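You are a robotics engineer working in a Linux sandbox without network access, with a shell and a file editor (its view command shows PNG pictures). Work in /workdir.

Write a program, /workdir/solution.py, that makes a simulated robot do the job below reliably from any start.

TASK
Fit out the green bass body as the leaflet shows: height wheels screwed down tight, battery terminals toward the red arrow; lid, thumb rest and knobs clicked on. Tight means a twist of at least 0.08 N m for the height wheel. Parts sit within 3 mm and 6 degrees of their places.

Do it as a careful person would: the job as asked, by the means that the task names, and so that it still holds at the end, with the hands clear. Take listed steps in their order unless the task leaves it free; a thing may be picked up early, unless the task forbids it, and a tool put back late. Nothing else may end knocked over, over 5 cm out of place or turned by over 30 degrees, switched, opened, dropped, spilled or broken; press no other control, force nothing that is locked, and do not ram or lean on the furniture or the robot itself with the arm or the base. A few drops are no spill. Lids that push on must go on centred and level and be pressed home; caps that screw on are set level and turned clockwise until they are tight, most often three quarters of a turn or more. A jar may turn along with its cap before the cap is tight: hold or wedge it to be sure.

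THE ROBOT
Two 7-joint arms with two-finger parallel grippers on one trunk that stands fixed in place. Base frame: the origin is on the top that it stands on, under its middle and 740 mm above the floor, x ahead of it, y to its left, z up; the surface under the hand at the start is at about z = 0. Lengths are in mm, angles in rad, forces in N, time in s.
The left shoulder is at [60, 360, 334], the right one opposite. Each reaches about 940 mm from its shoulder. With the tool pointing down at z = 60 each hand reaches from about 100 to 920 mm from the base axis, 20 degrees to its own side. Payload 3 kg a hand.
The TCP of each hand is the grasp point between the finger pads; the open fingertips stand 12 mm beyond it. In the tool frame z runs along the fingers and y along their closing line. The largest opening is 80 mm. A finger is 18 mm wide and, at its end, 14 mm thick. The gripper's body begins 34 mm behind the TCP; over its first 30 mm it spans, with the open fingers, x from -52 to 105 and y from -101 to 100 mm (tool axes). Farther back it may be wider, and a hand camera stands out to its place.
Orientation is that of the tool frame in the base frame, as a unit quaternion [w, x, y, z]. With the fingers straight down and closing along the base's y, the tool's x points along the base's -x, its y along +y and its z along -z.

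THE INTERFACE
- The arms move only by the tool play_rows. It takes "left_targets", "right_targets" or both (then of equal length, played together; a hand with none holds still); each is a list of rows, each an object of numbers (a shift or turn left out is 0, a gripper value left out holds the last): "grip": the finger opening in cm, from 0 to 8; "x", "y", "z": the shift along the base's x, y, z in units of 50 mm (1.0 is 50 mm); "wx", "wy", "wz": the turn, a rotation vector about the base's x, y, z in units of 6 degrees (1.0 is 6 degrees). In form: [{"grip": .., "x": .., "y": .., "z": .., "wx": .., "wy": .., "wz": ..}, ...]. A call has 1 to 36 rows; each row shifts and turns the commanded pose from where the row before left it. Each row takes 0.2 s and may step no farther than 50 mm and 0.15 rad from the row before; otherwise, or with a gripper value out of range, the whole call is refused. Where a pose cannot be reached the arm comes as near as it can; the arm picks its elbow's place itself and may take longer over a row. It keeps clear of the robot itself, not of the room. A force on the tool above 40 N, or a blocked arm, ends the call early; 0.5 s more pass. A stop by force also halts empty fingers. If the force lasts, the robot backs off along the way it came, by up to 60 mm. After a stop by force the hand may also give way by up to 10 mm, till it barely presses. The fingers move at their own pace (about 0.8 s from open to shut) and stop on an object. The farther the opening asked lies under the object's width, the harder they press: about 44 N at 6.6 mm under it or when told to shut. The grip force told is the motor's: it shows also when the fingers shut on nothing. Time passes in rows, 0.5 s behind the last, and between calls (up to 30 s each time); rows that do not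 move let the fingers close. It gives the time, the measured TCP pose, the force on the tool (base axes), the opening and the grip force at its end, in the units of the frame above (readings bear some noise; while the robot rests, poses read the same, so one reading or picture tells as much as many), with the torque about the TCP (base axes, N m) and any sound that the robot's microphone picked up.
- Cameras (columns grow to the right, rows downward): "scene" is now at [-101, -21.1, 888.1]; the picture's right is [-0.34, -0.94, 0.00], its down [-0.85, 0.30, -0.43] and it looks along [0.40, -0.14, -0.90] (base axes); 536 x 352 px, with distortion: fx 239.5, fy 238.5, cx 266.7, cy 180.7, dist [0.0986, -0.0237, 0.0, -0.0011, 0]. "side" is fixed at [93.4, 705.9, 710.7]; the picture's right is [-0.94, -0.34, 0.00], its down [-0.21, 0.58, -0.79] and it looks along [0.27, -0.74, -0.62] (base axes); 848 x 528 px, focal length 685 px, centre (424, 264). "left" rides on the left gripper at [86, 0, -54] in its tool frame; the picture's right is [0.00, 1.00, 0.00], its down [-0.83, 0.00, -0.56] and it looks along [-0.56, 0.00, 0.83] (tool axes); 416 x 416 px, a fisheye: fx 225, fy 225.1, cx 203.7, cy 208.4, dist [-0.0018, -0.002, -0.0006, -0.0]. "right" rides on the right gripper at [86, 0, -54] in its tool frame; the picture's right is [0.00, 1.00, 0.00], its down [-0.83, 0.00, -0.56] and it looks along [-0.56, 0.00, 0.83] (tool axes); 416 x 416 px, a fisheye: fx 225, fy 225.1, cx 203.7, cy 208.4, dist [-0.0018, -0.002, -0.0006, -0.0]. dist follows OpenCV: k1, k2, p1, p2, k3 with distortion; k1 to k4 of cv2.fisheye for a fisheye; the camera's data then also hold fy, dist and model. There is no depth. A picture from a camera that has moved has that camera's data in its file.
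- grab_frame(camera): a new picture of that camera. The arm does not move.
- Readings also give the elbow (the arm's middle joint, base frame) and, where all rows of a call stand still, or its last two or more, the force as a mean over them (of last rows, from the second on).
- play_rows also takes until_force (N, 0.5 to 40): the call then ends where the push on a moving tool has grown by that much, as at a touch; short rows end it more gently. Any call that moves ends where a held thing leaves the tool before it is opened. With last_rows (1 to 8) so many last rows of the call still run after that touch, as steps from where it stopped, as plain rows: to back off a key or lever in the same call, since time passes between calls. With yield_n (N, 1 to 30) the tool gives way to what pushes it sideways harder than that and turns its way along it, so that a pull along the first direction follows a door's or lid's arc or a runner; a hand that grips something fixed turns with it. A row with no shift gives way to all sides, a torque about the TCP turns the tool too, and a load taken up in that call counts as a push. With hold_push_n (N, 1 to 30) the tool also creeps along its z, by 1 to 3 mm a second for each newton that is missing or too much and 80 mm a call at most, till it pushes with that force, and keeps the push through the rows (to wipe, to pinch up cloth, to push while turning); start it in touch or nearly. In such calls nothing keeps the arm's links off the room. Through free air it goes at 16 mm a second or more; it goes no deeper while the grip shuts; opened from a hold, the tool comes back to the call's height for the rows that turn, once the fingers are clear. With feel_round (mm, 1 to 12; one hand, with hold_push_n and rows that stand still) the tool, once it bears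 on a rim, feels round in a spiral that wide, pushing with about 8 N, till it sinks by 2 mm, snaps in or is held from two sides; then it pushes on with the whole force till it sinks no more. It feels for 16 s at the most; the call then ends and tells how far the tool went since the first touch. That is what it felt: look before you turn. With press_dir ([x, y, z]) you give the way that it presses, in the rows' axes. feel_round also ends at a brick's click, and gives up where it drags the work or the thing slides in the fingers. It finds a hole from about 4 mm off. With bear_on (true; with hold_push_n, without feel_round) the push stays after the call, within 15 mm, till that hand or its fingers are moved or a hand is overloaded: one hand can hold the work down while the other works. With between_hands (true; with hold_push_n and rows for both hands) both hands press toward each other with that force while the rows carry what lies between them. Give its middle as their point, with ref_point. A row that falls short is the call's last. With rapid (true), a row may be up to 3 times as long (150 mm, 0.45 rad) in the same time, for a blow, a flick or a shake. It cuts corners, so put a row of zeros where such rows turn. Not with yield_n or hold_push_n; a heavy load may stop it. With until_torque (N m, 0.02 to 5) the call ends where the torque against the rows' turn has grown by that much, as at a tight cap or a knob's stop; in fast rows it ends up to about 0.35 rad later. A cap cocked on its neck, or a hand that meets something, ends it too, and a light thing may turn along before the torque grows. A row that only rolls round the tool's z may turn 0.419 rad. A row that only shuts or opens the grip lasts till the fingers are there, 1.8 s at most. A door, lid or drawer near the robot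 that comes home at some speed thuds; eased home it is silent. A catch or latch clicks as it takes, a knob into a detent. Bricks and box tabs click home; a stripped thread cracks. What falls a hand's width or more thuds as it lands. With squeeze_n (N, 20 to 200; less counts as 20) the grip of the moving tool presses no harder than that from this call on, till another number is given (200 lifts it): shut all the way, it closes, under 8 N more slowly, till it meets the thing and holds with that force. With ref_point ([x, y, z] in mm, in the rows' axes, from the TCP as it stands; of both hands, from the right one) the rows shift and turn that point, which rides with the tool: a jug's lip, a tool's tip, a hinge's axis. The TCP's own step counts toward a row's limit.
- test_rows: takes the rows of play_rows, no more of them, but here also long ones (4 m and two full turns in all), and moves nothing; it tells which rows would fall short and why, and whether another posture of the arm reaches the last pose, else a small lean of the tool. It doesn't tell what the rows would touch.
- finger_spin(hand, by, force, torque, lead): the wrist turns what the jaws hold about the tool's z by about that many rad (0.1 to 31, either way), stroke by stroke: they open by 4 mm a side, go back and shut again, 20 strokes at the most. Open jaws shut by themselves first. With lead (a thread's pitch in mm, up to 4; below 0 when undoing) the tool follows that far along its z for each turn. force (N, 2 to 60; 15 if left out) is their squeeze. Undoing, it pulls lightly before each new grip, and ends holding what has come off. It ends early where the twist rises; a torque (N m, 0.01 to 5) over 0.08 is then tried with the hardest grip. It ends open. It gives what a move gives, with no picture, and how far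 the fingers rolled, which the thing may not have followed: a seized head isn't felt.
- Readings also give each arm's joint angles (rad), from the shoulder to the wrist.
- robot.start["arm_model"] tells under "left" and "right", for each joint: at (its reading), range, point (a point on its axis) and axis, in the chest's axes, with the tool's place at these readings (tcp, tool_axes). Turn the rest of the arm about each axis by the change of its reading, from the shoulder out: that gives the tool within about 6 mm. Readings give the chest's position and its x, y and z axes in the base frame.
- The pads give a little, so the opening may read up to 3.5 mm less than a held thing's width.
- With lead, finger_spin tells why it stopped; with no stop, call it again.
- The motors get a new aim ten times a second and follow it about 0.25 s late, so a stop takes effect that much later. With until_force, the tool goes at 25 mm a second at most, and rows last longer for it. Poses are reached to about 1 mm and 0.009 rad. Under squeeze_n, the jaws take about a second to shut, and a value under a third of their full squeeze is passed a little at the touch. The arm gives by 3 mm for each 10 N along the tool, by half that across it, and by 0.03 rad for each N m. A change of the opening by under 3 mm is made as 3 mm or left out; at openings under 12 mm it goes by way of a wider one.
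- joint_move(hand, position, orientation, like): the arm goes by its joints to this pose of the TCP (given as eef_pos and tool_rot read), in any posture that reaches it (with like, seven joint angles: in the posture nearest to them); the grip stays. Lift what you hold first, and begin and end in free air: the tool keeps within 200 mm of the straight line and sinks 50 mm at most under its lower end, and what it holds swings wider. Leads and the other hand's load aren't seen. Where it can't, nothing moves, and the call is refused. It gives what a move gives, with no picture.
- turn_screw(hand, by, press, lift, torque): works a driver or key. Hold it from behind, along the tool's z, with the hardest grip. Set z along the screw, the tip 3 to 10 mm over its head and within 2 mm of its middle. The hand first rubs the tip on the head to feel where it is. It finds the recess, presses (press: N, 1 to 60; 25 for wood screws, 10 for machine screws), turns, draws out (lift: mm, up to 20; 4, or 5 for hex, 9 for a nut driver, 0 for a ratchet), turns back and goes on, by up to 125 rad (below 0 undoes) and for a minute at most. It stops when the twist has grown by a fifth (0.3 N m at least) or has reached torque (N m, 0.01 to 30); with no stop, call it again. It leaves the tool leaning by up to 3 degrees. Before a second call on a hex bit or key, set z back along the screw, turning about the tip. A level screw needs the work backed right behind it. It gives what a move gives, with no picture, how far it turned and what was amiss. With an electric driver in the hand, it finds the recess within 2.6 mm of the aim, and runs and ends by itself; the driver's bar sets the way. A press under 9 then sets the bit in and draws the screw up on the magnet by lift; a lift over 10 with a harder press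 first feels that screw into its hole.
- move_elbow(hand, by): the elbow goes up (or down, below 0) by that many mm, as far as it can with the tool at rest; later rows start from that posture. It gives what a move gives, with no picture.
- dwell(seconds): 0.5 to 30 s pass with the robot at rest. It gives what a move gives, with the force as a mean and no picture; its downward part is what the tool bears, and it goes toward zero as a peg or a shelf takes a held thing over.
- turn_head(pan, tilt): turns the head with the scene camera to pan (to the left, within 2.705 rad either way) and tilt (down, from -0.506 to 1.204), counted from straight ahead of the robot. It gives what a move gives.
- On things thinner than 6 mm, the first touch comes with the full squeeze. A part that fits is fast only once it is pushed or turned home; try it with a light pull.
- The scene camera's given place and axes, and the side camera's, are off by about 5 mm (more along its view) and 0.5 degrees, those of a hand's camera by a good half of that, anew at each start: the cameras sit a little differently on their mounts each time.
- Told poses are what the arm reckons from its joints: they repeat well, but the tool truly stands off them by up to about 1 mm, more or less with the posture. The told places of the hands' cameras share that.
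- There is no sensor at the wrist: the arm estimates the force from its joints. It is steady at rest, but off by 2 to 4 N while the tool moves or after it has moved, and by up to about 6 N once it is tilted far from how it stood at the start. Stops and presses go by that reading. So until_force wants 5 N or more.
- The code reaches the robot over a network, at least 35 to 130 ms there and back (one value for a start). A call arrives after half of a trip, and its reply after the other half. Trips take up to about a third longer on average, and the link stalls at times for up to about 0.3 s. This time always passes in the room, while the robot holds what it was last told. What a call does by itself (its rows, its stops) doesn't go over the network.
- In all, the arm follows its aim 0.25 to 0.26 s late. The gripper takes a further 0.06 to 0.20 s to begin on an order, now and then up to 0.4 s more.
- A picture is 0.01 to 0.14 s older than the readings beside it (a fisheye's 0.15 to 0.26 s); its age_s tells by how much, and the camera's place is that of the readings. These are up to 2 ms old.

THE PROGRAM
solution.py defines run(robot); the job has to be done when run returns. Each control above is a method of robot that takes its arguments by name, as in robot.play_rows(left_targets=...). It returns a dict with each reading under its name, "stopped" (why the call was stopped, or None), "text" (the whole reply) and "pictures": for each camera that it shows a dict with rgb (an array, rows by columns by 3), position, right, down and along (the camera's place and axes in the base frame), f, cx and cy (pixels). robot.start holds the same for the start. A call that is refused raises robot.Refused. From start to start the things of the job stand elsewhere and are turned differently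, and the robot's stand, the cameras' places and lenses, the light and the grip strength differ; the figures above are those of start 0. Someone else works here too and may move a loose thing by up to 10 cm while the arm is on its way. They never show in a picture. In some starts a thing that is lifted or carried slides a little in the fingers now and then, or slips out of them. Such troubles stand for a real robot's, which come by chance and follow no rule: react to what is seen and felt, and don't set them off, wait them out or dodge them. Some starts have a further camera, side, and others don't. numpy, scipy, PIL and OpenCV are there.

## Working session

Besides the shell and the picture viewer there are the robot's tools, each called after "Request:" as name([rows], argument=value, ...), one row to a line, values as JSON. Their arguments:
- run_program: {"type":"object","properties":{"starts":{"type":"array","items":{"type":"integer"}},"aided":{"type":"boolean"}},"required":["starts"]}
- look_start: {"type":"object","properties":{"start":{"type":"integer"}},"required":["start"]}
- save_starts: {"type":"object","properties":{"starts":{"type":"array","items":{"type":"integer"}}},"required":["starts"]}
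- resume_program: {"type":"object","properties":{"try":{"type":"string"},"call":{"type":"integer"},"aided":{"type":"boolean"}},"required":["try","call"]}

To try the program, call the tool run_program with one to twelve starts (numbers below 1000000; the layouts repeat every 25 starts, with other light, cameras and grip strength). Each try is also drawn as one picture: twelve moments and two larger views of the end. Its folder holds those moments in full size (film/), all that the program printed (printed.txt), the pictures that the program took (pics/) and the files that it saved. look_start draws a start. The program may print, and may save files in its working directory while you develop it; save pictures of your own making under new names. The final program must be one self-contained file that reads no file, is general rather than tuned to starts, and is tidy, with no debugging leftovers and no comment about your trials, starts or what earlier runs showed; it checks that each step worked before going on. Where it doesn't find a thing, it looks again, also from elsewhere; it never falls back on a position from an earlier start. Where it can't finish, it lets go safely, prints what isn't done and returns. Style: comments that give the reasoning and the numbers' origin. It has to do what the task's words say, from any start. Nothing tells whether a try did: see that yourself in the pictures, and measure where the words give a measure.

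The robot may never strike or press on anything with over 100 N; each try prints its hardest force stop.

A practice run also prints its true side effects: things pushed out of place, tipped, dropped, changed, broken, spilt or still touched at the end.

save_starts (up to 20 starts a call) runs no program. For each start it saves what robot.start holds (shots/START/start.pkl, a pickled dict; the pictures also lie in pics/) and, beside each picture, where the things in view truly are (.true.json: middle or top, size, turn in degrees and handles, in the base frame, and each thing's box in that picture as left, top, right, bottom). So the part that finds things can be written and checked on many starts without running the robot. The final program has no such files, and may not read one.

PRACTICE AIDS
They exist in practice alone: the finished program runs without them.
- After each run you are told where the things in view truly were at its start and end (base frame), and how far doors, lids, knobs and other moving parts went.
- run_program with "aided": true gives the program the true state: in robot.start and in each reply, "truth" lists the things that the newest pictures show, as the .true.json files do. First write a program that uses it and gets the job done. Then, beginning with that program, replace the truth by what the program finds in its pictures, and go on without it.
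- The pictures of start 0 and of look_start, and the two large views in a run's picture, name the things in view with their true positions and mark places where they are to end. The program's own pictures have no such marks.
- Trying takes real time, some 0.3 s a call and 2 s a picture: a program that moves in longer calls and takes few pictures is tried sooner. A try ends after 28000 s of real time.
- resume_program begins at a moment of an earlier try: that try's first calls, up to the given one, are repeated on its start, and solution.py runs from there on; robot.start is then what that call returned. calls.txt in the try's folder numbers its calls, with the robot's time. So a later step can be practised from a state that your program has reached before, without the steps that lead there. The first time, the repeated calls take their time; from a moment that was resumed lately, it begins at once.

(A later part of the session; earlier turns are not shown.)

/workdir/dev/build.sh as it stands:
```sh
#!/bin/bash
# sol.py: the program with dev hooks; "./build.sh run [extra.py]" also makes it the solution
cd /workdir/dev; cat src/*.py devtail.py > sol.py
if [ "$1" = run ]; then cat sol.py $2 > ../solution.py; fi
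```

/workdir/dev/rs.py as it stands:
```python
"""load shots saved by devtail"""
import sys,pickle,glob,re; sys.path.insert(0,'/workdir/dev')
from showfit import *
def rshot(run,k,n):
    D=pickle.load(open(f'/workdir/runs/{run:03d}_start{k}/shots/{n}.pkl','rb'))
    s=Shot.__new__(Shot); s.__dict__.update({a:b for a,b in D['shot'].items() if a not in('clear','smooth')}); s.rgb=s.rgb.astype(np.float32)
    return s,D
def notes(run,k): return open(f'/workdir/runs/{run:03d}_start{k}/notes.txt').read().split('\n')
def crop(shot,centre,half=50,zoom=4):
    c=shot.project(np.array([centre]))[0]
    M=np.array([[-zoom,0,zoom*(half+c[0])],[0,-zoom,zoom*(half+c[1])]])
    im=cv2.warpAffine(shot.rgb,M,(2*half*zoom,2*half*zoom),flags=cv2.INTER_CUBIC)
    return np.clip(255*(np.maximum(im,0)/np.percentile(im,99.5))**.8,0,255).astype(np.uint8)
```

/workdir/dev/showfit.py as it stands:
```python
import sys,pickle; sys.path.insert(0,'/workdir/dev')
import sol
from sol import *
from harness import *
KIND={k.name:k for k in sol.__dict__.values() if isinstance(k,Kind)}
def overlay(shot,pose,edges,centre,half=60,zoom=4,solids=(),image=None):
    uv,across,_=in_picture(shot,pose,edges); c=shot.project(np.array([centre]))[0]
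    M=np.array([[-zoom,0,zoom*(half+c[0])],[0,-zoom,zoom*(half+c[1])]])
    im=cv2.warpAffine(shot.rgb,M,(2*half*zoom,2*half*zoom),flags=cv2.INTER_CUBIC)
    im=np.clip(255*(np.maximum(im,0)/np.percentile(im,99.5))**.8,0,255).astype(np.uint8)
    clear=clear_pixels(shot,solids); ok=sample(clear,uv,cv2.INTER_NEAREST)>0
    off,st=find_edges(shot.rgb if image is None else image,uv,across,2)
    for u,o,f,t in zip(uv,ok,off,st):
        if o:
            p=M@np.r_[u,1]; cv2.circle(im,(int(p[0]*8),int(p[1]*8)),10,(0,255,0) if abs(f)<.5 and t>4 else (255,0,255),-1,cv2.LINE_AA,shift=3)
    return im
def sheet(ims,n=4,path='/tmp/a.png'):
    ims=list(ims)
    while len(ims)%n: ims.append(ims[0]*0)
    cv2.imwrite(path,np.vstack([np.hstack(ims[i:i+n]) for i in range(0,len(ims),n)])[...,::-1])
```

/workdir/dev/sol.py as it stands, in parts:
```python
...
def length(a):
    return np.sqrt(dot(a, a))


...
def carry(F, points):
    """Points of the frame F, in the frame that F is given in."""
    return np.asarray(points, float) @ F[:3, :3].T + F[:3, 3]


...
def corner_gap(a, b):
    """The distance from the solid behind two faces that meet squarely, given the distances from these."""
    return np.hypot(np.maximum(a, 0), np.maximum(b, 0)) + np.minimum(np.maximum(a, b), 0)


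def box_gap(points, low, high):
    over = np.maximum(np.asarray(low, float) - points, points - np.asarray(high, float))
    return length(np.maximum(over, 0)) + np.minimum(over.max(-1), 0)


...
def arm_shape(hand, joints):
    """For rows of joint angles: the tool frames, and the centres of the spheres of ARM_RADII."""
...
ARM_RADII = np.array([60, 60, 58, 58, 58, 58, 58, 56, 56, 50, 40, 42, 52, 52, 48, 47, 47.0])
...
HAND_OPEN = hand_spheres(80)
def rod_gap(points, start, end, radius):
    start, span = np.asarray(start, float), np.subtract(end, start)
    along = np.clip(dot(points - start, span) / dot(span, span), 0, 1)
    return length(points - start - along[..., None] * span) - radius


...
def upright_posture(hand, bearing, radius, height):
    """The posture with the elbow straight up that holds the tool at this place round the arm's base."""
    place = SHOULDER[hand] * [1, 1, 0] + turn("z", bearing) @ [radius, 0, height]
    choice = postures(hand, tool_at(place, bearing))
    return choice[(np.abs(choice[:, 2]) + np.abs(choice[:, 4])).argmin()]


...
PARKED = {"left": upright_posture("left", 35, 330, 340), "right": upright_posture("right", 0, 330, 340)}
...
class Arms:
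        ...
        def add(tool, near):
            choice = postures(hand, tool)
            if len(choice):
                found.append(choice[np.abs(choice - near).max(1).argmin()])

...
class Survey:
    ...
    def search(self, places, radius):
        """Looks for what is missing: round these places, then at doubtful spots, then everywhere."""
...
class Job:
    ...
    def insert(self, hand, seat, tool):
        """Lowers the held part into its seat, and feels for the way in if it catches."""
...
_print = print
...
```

Request:
resume_program(try="013_start35", call=515, aided=true)

```text
start 35: the program ran to its end; ended at 948 s after 0 calls; force stops 2, the hardest at 40 N; side effects: none; picture: runs/015_start35/film.png
truly, at the start (base frame, mm): pickup pad middle [141.0, -568.0, 6.0], turned 155.0 degrees; soapbar pickup middle [335.0, -616.0, 10.0], turned 116.0 degrees; pickup pad middle [375.0, -535.0, 6.0], turned -100.0 degrees; soapbar pickup middle [221.0, -458.0, 10.0], turned -114.0 degrees; bridge bar middle [632.0, 257.0, 6.0], turned -23.0 degrees; saddle middle [175.0, 280.0, 8.0], turned -14.0 degrees; saddle middle [555.0, 205.0, 8.0], turned 120.0 degrees; saddle middle [183.0, 236.0, 8.0], turned -4.0 degrees; saddle middle [596.0, 88.0, 8.0], turned -136.0 degrees; tailpiece middle [376.0, 302.0, 7.0], turned -163.0 degrees; nine-volt battery middle [49.0, -216.0, 9.0], turned -78.0 degrees; height wheel middle [221.0, 166.0, 4.0], turned -87.0 degrees; height wheel middle [439.0, 110.0, 4.0], turned 25.0 degrees; battery lid middle [235.0, -585.0, 7.0], turned 93.0 degrees; wooden thumb rest middle [135.0, 143.0, 8.0], turned -168.0 degrees; black knurled knob middle [457.0, 170.0, 9.0], turned -165.0 degrees
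truly, at the end (base frame, mm): pickup pad middle [327.0, -224.0, 32.0], turned -90.0 degrees; soapbar pickup middle [324.0, -122.0, 47.0], turned 90.0 degrees; pickup pad middle [324.0, -122.0, 32.0], turned -91.0 degrees; soapbar pickup middle [324.0, -225.0, 47.0], turned -90.0 degrees; bridge bar middle [325.0, -52.0, 59.0], turned -90.0 degrees; saddle middle [334.0, -52.0, 67.0], turned -91.0 degrees; saddle middle [296.0, -52.0, 67.0], turned 90.0 degrees; saddle middle [315.0, -52.0, 67.0], turned -91.0 degrees; saddle middle [596.0, 88.0, 8.0], turned -136.0 degrees; tailpiece middle [376.0, 302.0, 7.0], turned -163.0 degrees; nine-volt battery middle [49.0, -216.0, 9.0], turned -78.0 degrees; height wheel middle [278.0, -53.0, 49.0], turned -86.0 degrees; height wheel middle [370.0, -52.0, 49.0], turned 27.0 degrees; battery lid middle [198.0, -675.0, 7.0], turned 95.0 degrees; wooden thumb rest middle [135.0, 143.0, 8.0], turned -168.0 degrees; black knurled knob middle [457.0, 170.0, 9.0], turned -165.0 degrees
{'left_eef_pos': [615.7, 299.4, 216.7], 'left_tool_rot': [-0.03, 0.981, -0.129, 0.14], 'left_wrist_force': [0.2, 1.4, -0.2], 'left_wrist_torque': [-0.23, -0.08, 0.11], 'left_gripper_width': 80.0, 'left_grasp_force': 0.1, 'left_joint angles': [-0.117, 0.101, 0.222, 2.368, -0.192, 0.396, -3.138], 'left_elbow': [174.0, 355.0, 640.1], 'right_eef_pos': [388.8, -360.8, 340.6], 'right_tool_rot': [-0.001, 0.891, -0.454, 0.0], 'right_wrist_force': [-2.5, -1.4, -2.1], 'right_wrist_torque': [0.14, -0.41, 0.06], 'right_gripper_width': 80.0, 'right_grasp_force': 0.0, 'right_joint angles': [0.0, -0.71, -0.003, 2.697, 0.0, 1.155, -2.201], 'right_elbow': [-84.1, -360.2, 626.9]}
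0.71, -0.003, 2.697, 0.0, 1.155, -2.201]
right_elbow: [-84.1, -360.2, 626.9]
chest position: [-0.0, 0.2, 333.9]
chest axes: [[1.0, -0.0002, 0.0], [0.0002, 1.0, 0.0], [0.0, 0.0, 1.0]]
head pan, tilt: [-0.002, 1.1]
stops so far: 2, the hardest at 40 N
stopped (left hand): the force on the tool passed its limit at 40 N (the readings are from after the stop); the commanded pose is now the measured one
done None troubles 0 sim 0 real 0 []
```

```bash
cd /workdir/dev; cat > /tmp/e1.py <<'E'

def _experiment(robot):
    def jm(hand, q, pos=None, ori=None, say=True):
        T = arm_shape(hand, np.array(q))[0][0]
        x, y, z, w = Rotation.from_matrix(T[:3, :3]).as_quat().tolist()
        t0 = robot.t
        try:
            r = robot.joint_move(hand=hand, position=pos or T[:3, 3].tolist(), orientation=ori or [w, x, y, z], like=list(map(float, q)))
        except robot.Refused as e:
            _print('refused', e); return
        if say: _print(pos, 'dt', round(r['time_s'] - t0, 1), r[hand + '_eef_pos'], r[hand + '_joint angles'], (r['stopped'] or '')[:50])
    P = [-0.61, -0.71, 0, 2.7, 0, 1.15, -1.93]; G = [-0.1, 0.59, 0.41, 2.41, -0.41, -0.4, -3.35]
    for pos in ([576.66, 110.05, 90.93], [576.66, 110.05, 90.93], None, [576.66, 110.05, 65.93], [576.66, 110.05, 80], [580, 114, 90.93], [576.66, 110.05, 100]):
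        jm('left', P, say=False)
        jm('left', G, pos)
E
./build.sh run /tmp/e1.py
```

```text
(no output)
```

Request:
resume_program(try="013_start35", call=515, aided=true)

```text
start 35: the program ran to its end; ended at 991 s after 14 calls; force stops 0; side effects: none; picture: runs/016_start35/film.png
truly, at the start (base frame, mm): pickup pad middle [141.0, -568.0, 6.0], turned 155.0 degrees; soapbar pickup middle [335.0, -616.0, 10.0], turned 116.0 degrees; pickup pad middle [375.0, -535.0, 6.0], turned -100.0 degrees; soapbar pickup middle [221.0, -458.0, 10.0], turned -114.0 degrees; bridge bar middle [632.0, 257.0, 6.0], turned -23.0 degrees; saddle middle [175.0, 280.0, 8.0], turned -14.0 degrees; saddle middle [555.0, 205.0, 8.0], turned 120.0 degrees; saddle middle [183.0, 236.0, 8.0], turned -4.0 degrees; saddle middle [596.0, 88.0, 8.0], turned -136.0 degrees; tailpiece middle [376.0, 302.0, 7.0], turned -163.0 degrees; nine-volt battery middle [49.0, -216.0, 9.0], turned -78.0 degrees; height wheel middle [221.0, 166.0, 4.0], turned -87.0 degrees; height wheel middle [439.0, 110.0, 4.0], turned 25.0 degrees; battery lid middle [235.0, -585.0, 7.0], turned 93.0 degrees; wooden thumb rest middle [135.0, 143.0, 8.0], turned -168.0 degrees; black knurled knob middle [457.0, 170.0, 9.0], turned -165.0 degrees
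truly, at the end (base frame, mm): soapbar pickup middle [324.0, -122.0, 47.0], turned 90.0 degrees; soapbar pickup middle [324.0, -225.0, 47.0], turned -90.0 degrees; bridge bar middle [325.0, -52.0, 59.0], turned -90.0 degrees; saddle middle [334.0, -52.0, 67.0], turned -91.0 degrees; saddle middle [296.0, -52.0, 67.0], turned 90.0 degrees; saddle middle [315.0, -52.0, 67.0], turned -91.0 degrees; saddle middle [596.0, 88.0, 8.0], turned -136.0 degrees; tailpiece middle [376.0, 302.0, 7.0], turned -163.0 degrees; nine-volt battery middle [49.0, -216.0, 9.0], turned -78.0 degrees; height wheel middle [278.0, -53.0, 49.0], turned -86.0 degrees; height wheel middle [370.0, -52.0, 49.0], turned 27.0 degrees; battery lid middle [198.0, -675.0, 7.0], turned 95.0 degrees; wooden thumb rest middle [135.0, 143.0, 8.0], turned -168.0 degrees; black knurled knob middle [457.0, 170.0, 9.0], turned -165.0 degrees; black knurled knob middle [278.0, 117.0, 9.0], turned 121.0 degrees; silver knurled knob middle [481.0, -514.0, 9.0], turned -140.0 degrees
[576.66, 110.05, 90.93] dt 2.9 [576.9, 109.8, 90.9] [-0.08, 0.586, 0.365, 2.393, -0.504, -0.394, -3.264] 
[576.66, 110.05, 90.93] dt 3.0 [576.7, 109.5, 91.5] [-0.089, 0.588, 0.374, 2.395, -0.499, -0.394, -3.269] 
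None dt 2.9 [574.1, 105.1, 91.4] [-0.101, 0.586, 0.41, 2.407, -0.419, -0.389, -3.342] 
[576.66, 110.05, 65.93] dt 3.0 [576.4, 109.8, 66.0] [-0.035, 0.654, 0.33, 2.375, -0.433, -0.449, -3.341] 
[576.66, 110.05, 80] dt 3.0 [576.5, 109.5, 79.9] [-0.087, 0.621, 0.382, 2.391, -0.429, -0.415, -3.348] 
[580, 114, 90.93] dt 3.0 [579.7, 114.0, 91.2] [-0.101, 0.59, 0.37, 2.388, -0.525, -0.387, -3.26] 
[576.66, 110.05, 100] dt 3.0 [576.9, 110.2, 100.2] [-0.105, 0.564, 0.384, 2.4, -0.527, -0.379, -3.245] 
done None troubles 0 sim 990.6 real 34 []
```

```bash
cd /workdir/dev; cat > /tmp/e1.py <<'E'

def _experiment(robot):
    def jm(hand, q, say=True):
        T = arm_shape(hand, np.array(q))[0][0]
        x, y, z, w = Rotation.from_matrix(T[:3, :3]).as_quat().tolist()
        t0 = robot.t
        try:
            r = robot.joint_move(hand=hand, position=T[:3, 3].tolist(), orientation=[w, x, y, z], like=list(map(float, q)))
        except robot.Refused as e:
            _print('refused', e); return
        if say: _print('dt', round(r['time_s'] - t0, 1), r[hand + '_eef_pos'], r[hand + '_joint angles'], (r['stopped'] or '')[:50], [l for l in r['text'].split('\n') if 'stops so' in l])
    jm('right', PARKED['right'], False)
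    for b in (110, 110, 110):
        jm('left', upright_posture('left', -20, 450, 300), False)
        jm('left', upright_posture('left', b, 450, 300))
    for b in (40, 70, 85):
        jm('left', upright_posture('left', -20, 450, 300), False)
        jm('left', upright_posture('left', b, 450, 300))
    jm('left', PARKED['left'], False)
    _print('through the body')
    jm('right', upright_posture('right', -20, 380, 200), False)
    jm('right', upright_posture('right', -20, 380, 50))
    jm('right', upright_posture('right', 68, 480, 50))
E
./build.sh run /tmp/e1.py
```

```text
(no output)
```

Request:
run_program(starts=[25], aided=true)

```text
start 25: the program ran to its end; ended at 54 s after 17 calls; force stops 1, the hardest at 63 N; side effects: bd body is still touched; picture: runs/017_start25/film.png
truly, at the start (base frame, mm): pickup pad middle [111.0, -560.0, 6.0], turned -48.0 degrees; soapbar pickup middle [494.0, -656.0, 10.0], turned 120.0 degrees; pickup pad middle [393.0, -483.0, 6.0], turned -70.0 degrees; soapbar pickup middle [548.0, -553.0, 10.0], turned -176.0 degrees; bridge bar middle [311.0, 108.0, 6.0], turned -90.0 degrees; saddle middle [404.0, 283.0, 8.0], turned 54.0 degrees; saddle middle [178.0, 139.0, 8.0], turned -108.0 degrees; saddle middle [222.0, 207.0, 8.0], turned 177.0 degrees; saddle middle [440.0, 300.0, 8.0], turned -49.0 degrees; tailpiece middle [322.0, 199.0, 7.0], turned 58.0 degrees; nine-volt battery middle [395.0, -660.0, 9.0], turned -96.0 degrees; height wheel middle [134.0, 272.0, 4.0], turned 54.0 degrees; height wheel middle [628.0, 190.0, 4.0], turned -132.0 degrees; battery lid middle [221.0, -481.0, 7.0], turned -97.0 degrees; wooden thumb rest middle [418.0, 116.0, 8.0], turned 130.0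 degrees; black knurled knob middle [584.0, 97.0, 9.0], turned -138.0 degrees
truly, at the end (base frame, mm): pickup pad middle [111.0, -560.0, 6.0], turned -48.0 degrees; soapbar pickup middle [494.0, -656.0, 10.0], turned 120.0 degrees; pickup pad middle [393.0, -483.0, 6.0], turned -70.0 degrees; soapbar pickup middle [548.0, -553.0, 10.0], turned -176.0 degrees; bridge bar middle [282.0, 181.0, 6.0], turned -106.0 degrees; saddle middle [404.0, 283.0, 8.0], turned 54.0 degrees; saddle middle [153.0, 163.0, 8.0], turned -176.0 degrees; saddle middle [221.0, 208.0, 8.0], turned 179.0 degrees; saddle middle [440.0, 300.0, 8.0], turned -49.0 degrees; tailpiece middle [322.0, 199.0, 7.0], turned 59.0 degrees; nine-volt battery middle [395.0, -660.0, 9.0], turned -96.0 degrees; height wheel middle [134.0, 272.0, 4.0], turned 54.0 degrees; height wheel middle [628.0, 190.0, 4.0], turned -132.0 degrees; battery lid middle [221.0, -481.0, 7.0], turned -97.0 degrees; wooden thumb rest middle [418.0, 116.0, 8.0], turned 130.0 degrees; black knurled knob middle [584.0, 97.0, 9.0], turned -138.0 degrees
dt 4.4 [-93.7, 782.6, 299.8] [-1.871, -0.253, -0.047, 2.438, -0.016, 0.96, 0.012]  []
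dt 4.4 [-94.0, 783.0, 299.5] [-1.852, -0.253, -0.066, 2.438, -0.021, 0.958, 0.012]  []
dt 4.5 [-94.1, 783.3, 299.6] [-1.85, -0.253, -0.068, 2.438, -0.016, 0.953, 0.01]  []
dt 2.7 [404.7, 649.5, 299.8] [-0.705, -0.255, 0.007, 2.44, -0.003, 0.955, 0.003]  []
dt 3.3 [213.7, 782.5, 300.0] [-1.192, -0.257, -0.03, 2.442, -0.007, 0.953, 0.005]  []
dt 3.7 [98.5, 808.5, 299.5] [-1.433, -0.251, -0.051, 2.435, -0.01, 0.962, 0.007]  []
through the body
dt 1.6 [417.2, -490.0, 49.8] [-0.337, 0.227, -0.009, 2.761, 0.009, 0.15, -0.007]  []
dt 2.7 [385.4, -19.4, 53.8] [0.848, 0.354, -0.037, 2.494, -0.04, 0.264, 0.066] stopped (right hand): the force on the tool passed ['stops so far: 1, the hardest at 63 N']
done None troubles 0 sim 53.6 real 41 []
```

```bash
cd /workdir/runs; cat > /tmp/j3.py <<'E'
import sys; sys.path.insert(0,'/workdir/dev')
from rs import *
import ast
rows=[]
def parts(h,q):
    T,L=arm_shape(h,q); L=L[0]; shell=carry(T[0],HAND_OPEN[:,:3])
    P=np.vstack([L,shell]); R=np.r_[ARM_RADII,HAND_OPEN[:,3]]
    p=P.copy(); p[:,1]=abs(p[:,1])
    post=np.minimum.reduce([corner_gap(length(p[:,:2])-53,p[:,2]-45),box_gap(p,(-130,-25,82),(73,25,113)),rod_gap(p,(-8,0,110),(-100,0,888),28)])-R
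    base=np.minimum(rod_gap(p,(60,360,-50),(60,360,90),82),rod_gap(p,(60,360,90),(60,360,334),58))-R
    own=np.min([length(P[9:]-L[k])-R[9:]-ARM_RADII[k] for k in range(3)])
    cam=(length(L[8:15]-carry(T[0],(93,0,-66)))-ARM_RADII[8:15]-21).min()
    return post[5:].min(),base[5:].min(),own,cam
cur={}
for k in range(25,37):
    for l in open(f'/workdir/runs/013_start{k}/spy.txt'):
        if ' joint_move ' in l:
            a=ast.literal_eval(l[l.index('{'):l.index('}')+1]); q=np.array(a['like']); h=a['hand']
            ref='REFUSED' in l; dq=0 if ref else float(re.search(r'dq ([\d.]+)',l)[1])
            rows.append((k,int(l.split()[0]),ref,dq,*parts(h,q),*q,*a['position'],h=='left', 'found no way' in l))
r=np.array(rows); ok=r[r[:,2]==0]
sol._print('ok percentiles post,base,own,cam'); sol._print(np.percentile(ok[:,4:8],[0,0.5,1,2,5],axis=0))
seen=set()
for x in r[(r[:,2]==1)|(r[:,3]>0.19)]:
    key=tuple(x[8:15].round(1))
    if key in seen: continue
    seen.add(key); sol._print(int(x[0]),int(x[1]),'REF' if x[2] else x[3],x[4:8].round().astype(int),x[8:15].round(1),x[15:18].round().astype(int),'L' if x[18] else 'R', '' if x[19] or not x[2] else 'other')
E
python3 /tmp/j3.py | cut -c1-130
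```

```text
ok percentiles post,base,own,cam
[[12.02 22.32 31.5  68.01]
 [19.79 28.48 40.28 68.02]
 [24.96 31.18 47.69 68.02]
 [34.54 36.22 59.03 68.04]
 [56.92 52.45 82.65 68.19]]
25 82 0.4 [225 185 144  70] [ 1.1  0.  -0.4  2.7  0.   0.4  0.6] [ 384 -123  123] R 
26 247 REF [ 44  57 241  78] [1.2 0.5 0.1 2.  0.6 1.4 0.5] [  71 -117  121] L 
26 266 REF [ 41 130 175 125] [ 1.5 -0.2  0.1  2.5  0.   0.8 -2.2] [ 75 -78 244] L 
26 268 REF [ 18 113 169 119] [ 1.3  0.2  0.2  2.6 -0.1  0.4 -2. ] [ 75 -78  94] L 
26 269 REF [ 31 130 159 122] [ 1.3  0.   0.2  2.6 -0.   0.4 -2.1] [ 95 -67 129] L 
26 270 REF [ 35 143 159 125] [ 1.4 -0.1  0.1  2.6  0.   0.6 -2.2] [ 74 -65 184] L 
26 273 REF [ 37 120 166 122] [ 1.4  0.1  0.1  2.6 -0.   0.5 -2.1] [100 -80 129] L 
27 128 REF [ 95  27 302 125] [ 1.2  0.7  0.2  1.7 -0.2  0.8 -2.2] [ 212 -303   94] L 
27 129 REF [121  24 289 122] [ 1.   0.6  0.3  1.8 -0.3  0.8 -2.1] [ 206 -274  129] L 
27 130 REF [107  34 301 125] [ 1.1  0.6  0.3  1.7 -0.2  0.9 -2.2] [ 212 -303  154] L 
27 133 REF [118  24 289 122] [ 1.1  0.6  0.3  1.8 -0.2  0.8 -2.1] [ 206 -277  129] L 
27 135 REF [ 95  47 303  91] [ 1.2  0.8  0.2  1.6 -0.2  0.8 -1.5] [ 227 -303   74] L 
27 623 REF [125  21 261  84] [1.  0.7 0.2 1.9 0.5 1.  0.7] [ 148 -192   65] L 
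27 634 REF [ 97  17 248  86] [1.2 0.6 0.1 2.  0.4 0.9 0.7] [ 147 -191   70] L 
27 702 0.22 [ 52 128  99 113] [ 0.9 -0.   0.3  3.   0.   0.2 -1.9] [173  54  84] L 
28 63 0.24 [376 166 123 114] [-1.4  0.   0.4  2.6 -2.7 -0.5 -1.4] [ 299 -577  166] R 
28 82 0.47 [225 185 144  70] [ 1.   0.  -0.4  2.7  0.   0.4  0.6] [ 385 -124  123] R 
28 150 0.64 [224 185 144  70] [ 1.   0.  -0.3  2.7  0.   0.4  0.6] [ 385 -124  122] R 
28 652 0.23 [301 185 143 110] [ 0.  -0.  -0.2  2.7 -0.   0.4 -1.3] [ 456 -428  131] R 
29 46 0.2 [139 187 145  70] [ 1.  -0.  -0.   2.7 -0.   0.4  0. ] [292 -28 135] R 
29 96 0.26 [323 121  93  70] [-0.8 -0.   0.4  3.   0.   0.2  0. ] [ 350 -491   80] R 
29 268 1.78 [436  45  84  75] [-0.8  0.2 -0.6  2.8 -2.7 -0.4 -0.3] [ 129 -515   74] R 
31 100 REF [100  25 234 146] [ 1.3  0.4  0.1  2.2 -0.1  0.5 -2.6] [ 162 -188   79] L 
31 112 REF [ 58  15 276  76] [ 1.4  0.6 -0.1  1.8  0.1  0.7  0.4] [ 228 -263   79] L 
31 115 REF [ 86  72 258  69] [ 1.4  0.5 -0.1  2.   0.1  0.7 -0.5] [ 206 -233  129] L 
31 116 REF [ 59  12 272  73] [ 1.4  0.6 -0.1  1.9  0.1  0.6  0.2] [ 222 -256   74] L 
31 117 REF [ 80  51 263  68] [ 1.5  0.5 -0.1  2.   0.1  0.7 -0.3] [ 212 -241  129] L 
31 118 REF [ 77  38 267  70] [ 1.5  0.5 -0.2  1.9  0.1  0.7 -0. ] [ 217 -249  129] L 
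31 119 REF [ 56  24 220  80] [ 1.7  0.5 -0.3  2.3  0.1  0.3  0.5] [ 168 -194   73] L 
31 134 REF [ 39  25 214  84] [ 1.8  0.5 -0.4  2.3 -0.1  0.1  0.7] [ 171 -199   72] L 
31 145 REF [ 87  13 242  80] [ 1.4  0.5  0.   2.1 -0.   0.5  0.5] [ 172 -200   72] L 
31 156 REF [ 87  16 238  88] [ 1.3  0.5  0.   2.2 -0.3  0.3  0.8] [ 175 -203   72] L 
31 157 REF [ 98  17 248  81] [ 1.3  0.5  0.1  2.1 -0.1  0.5  0.6] [ 181 -206   74] L 
31 174 REF [ 76  21 240  94] [ 1.2  0.5  0.2  2.2 -0.5  0.3  0.9] [ 167 -195   73] L 
31 185 REF [ 74  25 237 103] [ 1.5  0.5 -0.2  2.3 -0.7  0.1  1.2] [ 171 -199   72] L 
31 201 REF [ 66  23 254 128] [ 1.6  0.5 -0.3  2.2 -1.2  0.1  1.7] [ 174 -202   70] L 
31 202 REF [ 71  30 248 124] [ 1.5  0.4 -0.2  2.2 -1.2  0.1  1.6] [ 174 -202   95] L 
31 790 REF [ 53  30 328  71] [ 1.3  0.9 -0.   1.3  0.   0.9 -0.9] [ 250 -361   79] L 
31 793 REF [ 65  56 313  71] [ 1.3  0.7 -0.   1.5  0.   0.9 -0.9] [ 243 -331  129] L 
31 794 REF [ 78  79 295  71] [ 1.3  0.6 -0.   1.7  0.   0.8 -0.9] [ 235 -295  129] L 
31 795 REF [ 58  32 320  71] [ 1.3  0.9 -0.   1.4  0.   0.8 -0.9] [ 248 -343   74] L 
31 796 REF [ 91  81 273  71] [ 1.3  0.5 -0.   1.9  0.   0.7 -0.9] [ 224 -253  129] L 
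32 131 0.77 [226 183 142  70] [ 1.2  0.  -0.6  2.7  0.   0.4  0.6] [ 384 -124  122] R 
33 59 0.2 [323 211 164 117] [-0.1  0.  -0.2  2.5 -0.5  0.5 -1.5] [ 503 -516  166] R 
33 491 0.23 [309  95 100 116] [-0.6 -0.   0.2  2.8  2.4 -0.3  2. ] [ 239 -539  126] R 
33 676 0.24 [109 171 131  90] [ 0.8 -0.   0.2  2.8  0.   0.4 -0.8] [265 -42 123] R 
34 11 0.21 [241 177 136 117] [ 0.6 -0.1 -0.1  2.8 -0.   0.4  1.5] [406 177 134] L 
34 102 REF [118   9 294 146] [ 1.   0.7  0.3  1.8 -0.3  0.7 -2.6] [ 225 -279   95] L 
34 109 REF [134  19 274 144] [ 1.   0.6  0.3  2.  -0.3  0.6 -2.5] [ 215 -236   75] L 
34 113 REF [ 43  55 319  74] [ 1.4  0.9 -0.2  1.4  0.2  0.9  0.3] [ 274 -343   80] L 
34 124 REF [ 50  20 304  75] [ 1.4  0.8 -0.1  1.6  0.1  0.8  0.3] [ 250 -312   73] L 
34 125 REF [ 47  24 308  71] [ 1.4  0.8 -0.2  1.5  0.2  0.8  0. ] [ 260 -319   75] L 
34 128 REF [ 54  22 308  72] [ 1.4  0.8 -0.1  1.5  0.1  0.8  0.1] [ 259 -318   75] L 
34 129 REF [ 59  45 286  71] [ 1.5  0.6 -0.2  1.7  0.2  0.8  0. ] [ 247 -280  130] L 
34 130 REF [ 50  41 281  73] [ 1.6  0.6 -0.3  1.8  0.2  0.8  0.2] [ 242 -276  130] L 
34 131 REF [ 52  28 309  75] [ 1.4  0.8 -0.1  1.5  0.1  0.8  0.3] [ 257 -321   73] L 
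34 133 REF [ 48  45 286  73] [ 1.6  0.6 -0.3  1.7  0.2  0.8  0.2] [ 248 -283  130] L 
34 138 REF [ 50  54 314  74] [ 1.4  0.8 -0.2  1.4  0.1  0.9  0.3] [ 260 -335  130] L 
34 272 REF [383  95  52  90] [ 0.5 -0.3 -1.5  3.  -1.1  0.3  0.8] [281 534  80] L 
34 283 REF [384  94  52  83] [ 0.6 -0.3 -1.5  3.  -1.1  0.3  0.6] [289 524  80] L 
34 294 REF [384 100  52  77] [ 0.6 -0.3 -1.5  3.  -1.1  0.3  0.4] [294 512  80] L 
34 305 REF [386  99  52 101] [ 0.5 -0.3 -1.6  3.  -1.1  0.4  1.1] [271 542  80] L 
34 487 REF [ 27  63  79 158] [ 1.7  0.  -0.6  3.  -2.2  0.2 -3.5] [138 135  60] L 
34 499 REF [ 26  53  61 148] [ 2.6  0.5 -1.3  2.8 -2.3 -0.2 -2.6] [138 136  60] L 
34 588 0.36 [254 176 135  74] [-0.2 -0.   0.4  2.8  0.   0.4  0.3] [435 254 122] L 
35 153 0.23 [259 210 172 110] [ 1.1  0.  -0.8  2.6 -0.5  0.3 -1.9] [499 245 155] L 
35 515 0.79 [372 215 209 159] [-0.1  0.6  0.4  2.4 -0.4 -0.4 -3.4] [577 110  91] L 
35 607 0.29 [148 191 148 122] [ 1.3  0.  -0.2  2.7  0.   0.4 -2.1] [264   3 121] L 
35 619 REF [ 32  45 222  77] [ 1.5  0.4  0.   2.3 -0.2  0.2  0.4] [  45 -197   72] L 
35 622 REF [ 19  81 207  72] [ 1.4  0.4  0.1  2.4 -0.1  0.4  0.1] [  69 -147   74] L 
35 627 REF [ 24  75 209  73] [ 1.5  0.4  0.1  2.4 -0.1  0.4  0.2] [  62 -151   74] L 
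35 628 REF [ 38  51 227  88] [ 1.6  0.5 -0.1  2.3 -0.6  0.   0.8] [  46 -201   72] L 
35 631 REF [ 39  67 215  83] [ 1.5  0.3  0.   2.4 -0.5  0.2  0.6] [  46 -201  132] L 
35 632 REF [ 30  70 218  76] [ 1.3  0.4  0.3  2.3 -0.3  0.4  0.4] [  59 -155   74] L 
35 633 REF [ 10  92 206  74] [ 1.2  0.4  0.3  2.4 -0.2  0.4  0.3] [  76 -136   74] L 
35 634 REF [ 39  91 211  74] [ 1.3  0.2  0.2  2.4 -0.1  0.6  0.3] [  59 -155  129] L 
35 635 REF [ 27  32 226  76] [ 1.6  0.5  0.   2.3 -0.2  0.2  0.4] [  47 -207   72] L 
35 636 REF [ 20  80 207  73] [ 1.4  0.4  0.1  2.4 -0.1  0.4  0.2] [  63 -146   74] L 
35 637 REF [ 42  50 224  76] [ 1.5  0.3  0.1  2.3 -0.2  0.4  0.4] [  47 -207  132] L 
35 638 REF [ 28  92 201  77] [ 1.4  0.2  0.2  2.4 -0.2  0.3  0.4] [  48 -163  132] L 
35 639 REF [ 38  99 204  73] [ 1.5  0.2  0.1  2.4 -0.   0.5  0.2] [  63 -146  129] L 
35 640 REF [ 39 110 199  73] [ 1.3  0.2  0.2  2.4 -0.1  0.5  0.2] [  70 -135  129] L 
35 641 REF [ 36  41 230  86] [ 1.6  0.5 -0.1  2.3 -0.6  0.   0.7] [  48 -211   72] L 
35 642 REF [ 32  65 219  75] [ 1.3  0.4  0.2  2.3 -0.2  0.4  0.3] [  60 -162   74] L 
35 643 REF [ 46  55 222  83] [ 1.5  0.3  0.1  2.3 -0.5  0.2  0.6] [  48 -211  132] L 
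35 646 REF [ 30  67 218  76] [ 1.3  0.4  0.2  2.3 -0.2  0.4  0.4] [  62 -159   74] L 
35 648 REF [ 36  58 222  88] [ 1.6  0.4 -0.1  2.4 -0.6  0.   0.8] [  44 -191   72] L 
35 649 REF [ 23  76 213  76] [ 1.3  0.4  0.2  2.4 -0.2  0.4  0.4] [  54 -151   74] L 
35 650 REF [ 34  76 210  83] [ 1.5  0.3  0.   2.4 -0.5  0.1  0.6] [  44 -191  132] L 
35 651 REF [ 23 111 197  74] [ 1.3  0.2  0.2  2.4 -0.1  0.5  0.3] [  64 -132  129] L 
35 652 REF [ 23  78 202  77] [ 1.6  0.1  0.   2.4 -0.2  0.4  0.4] [  44 -191  222] L 
35 653 REF [ 21  97 203  86] [ 1.4  0.2  0.1  2.5 -0.6  0.1  0.7] [  39 -168  138] L 
35 654 REF [ 14  87 211  77] [ 1.2  0.4  0.4  2.4 -0.3  0.4  0.4] [  71 -141   74] L 
```

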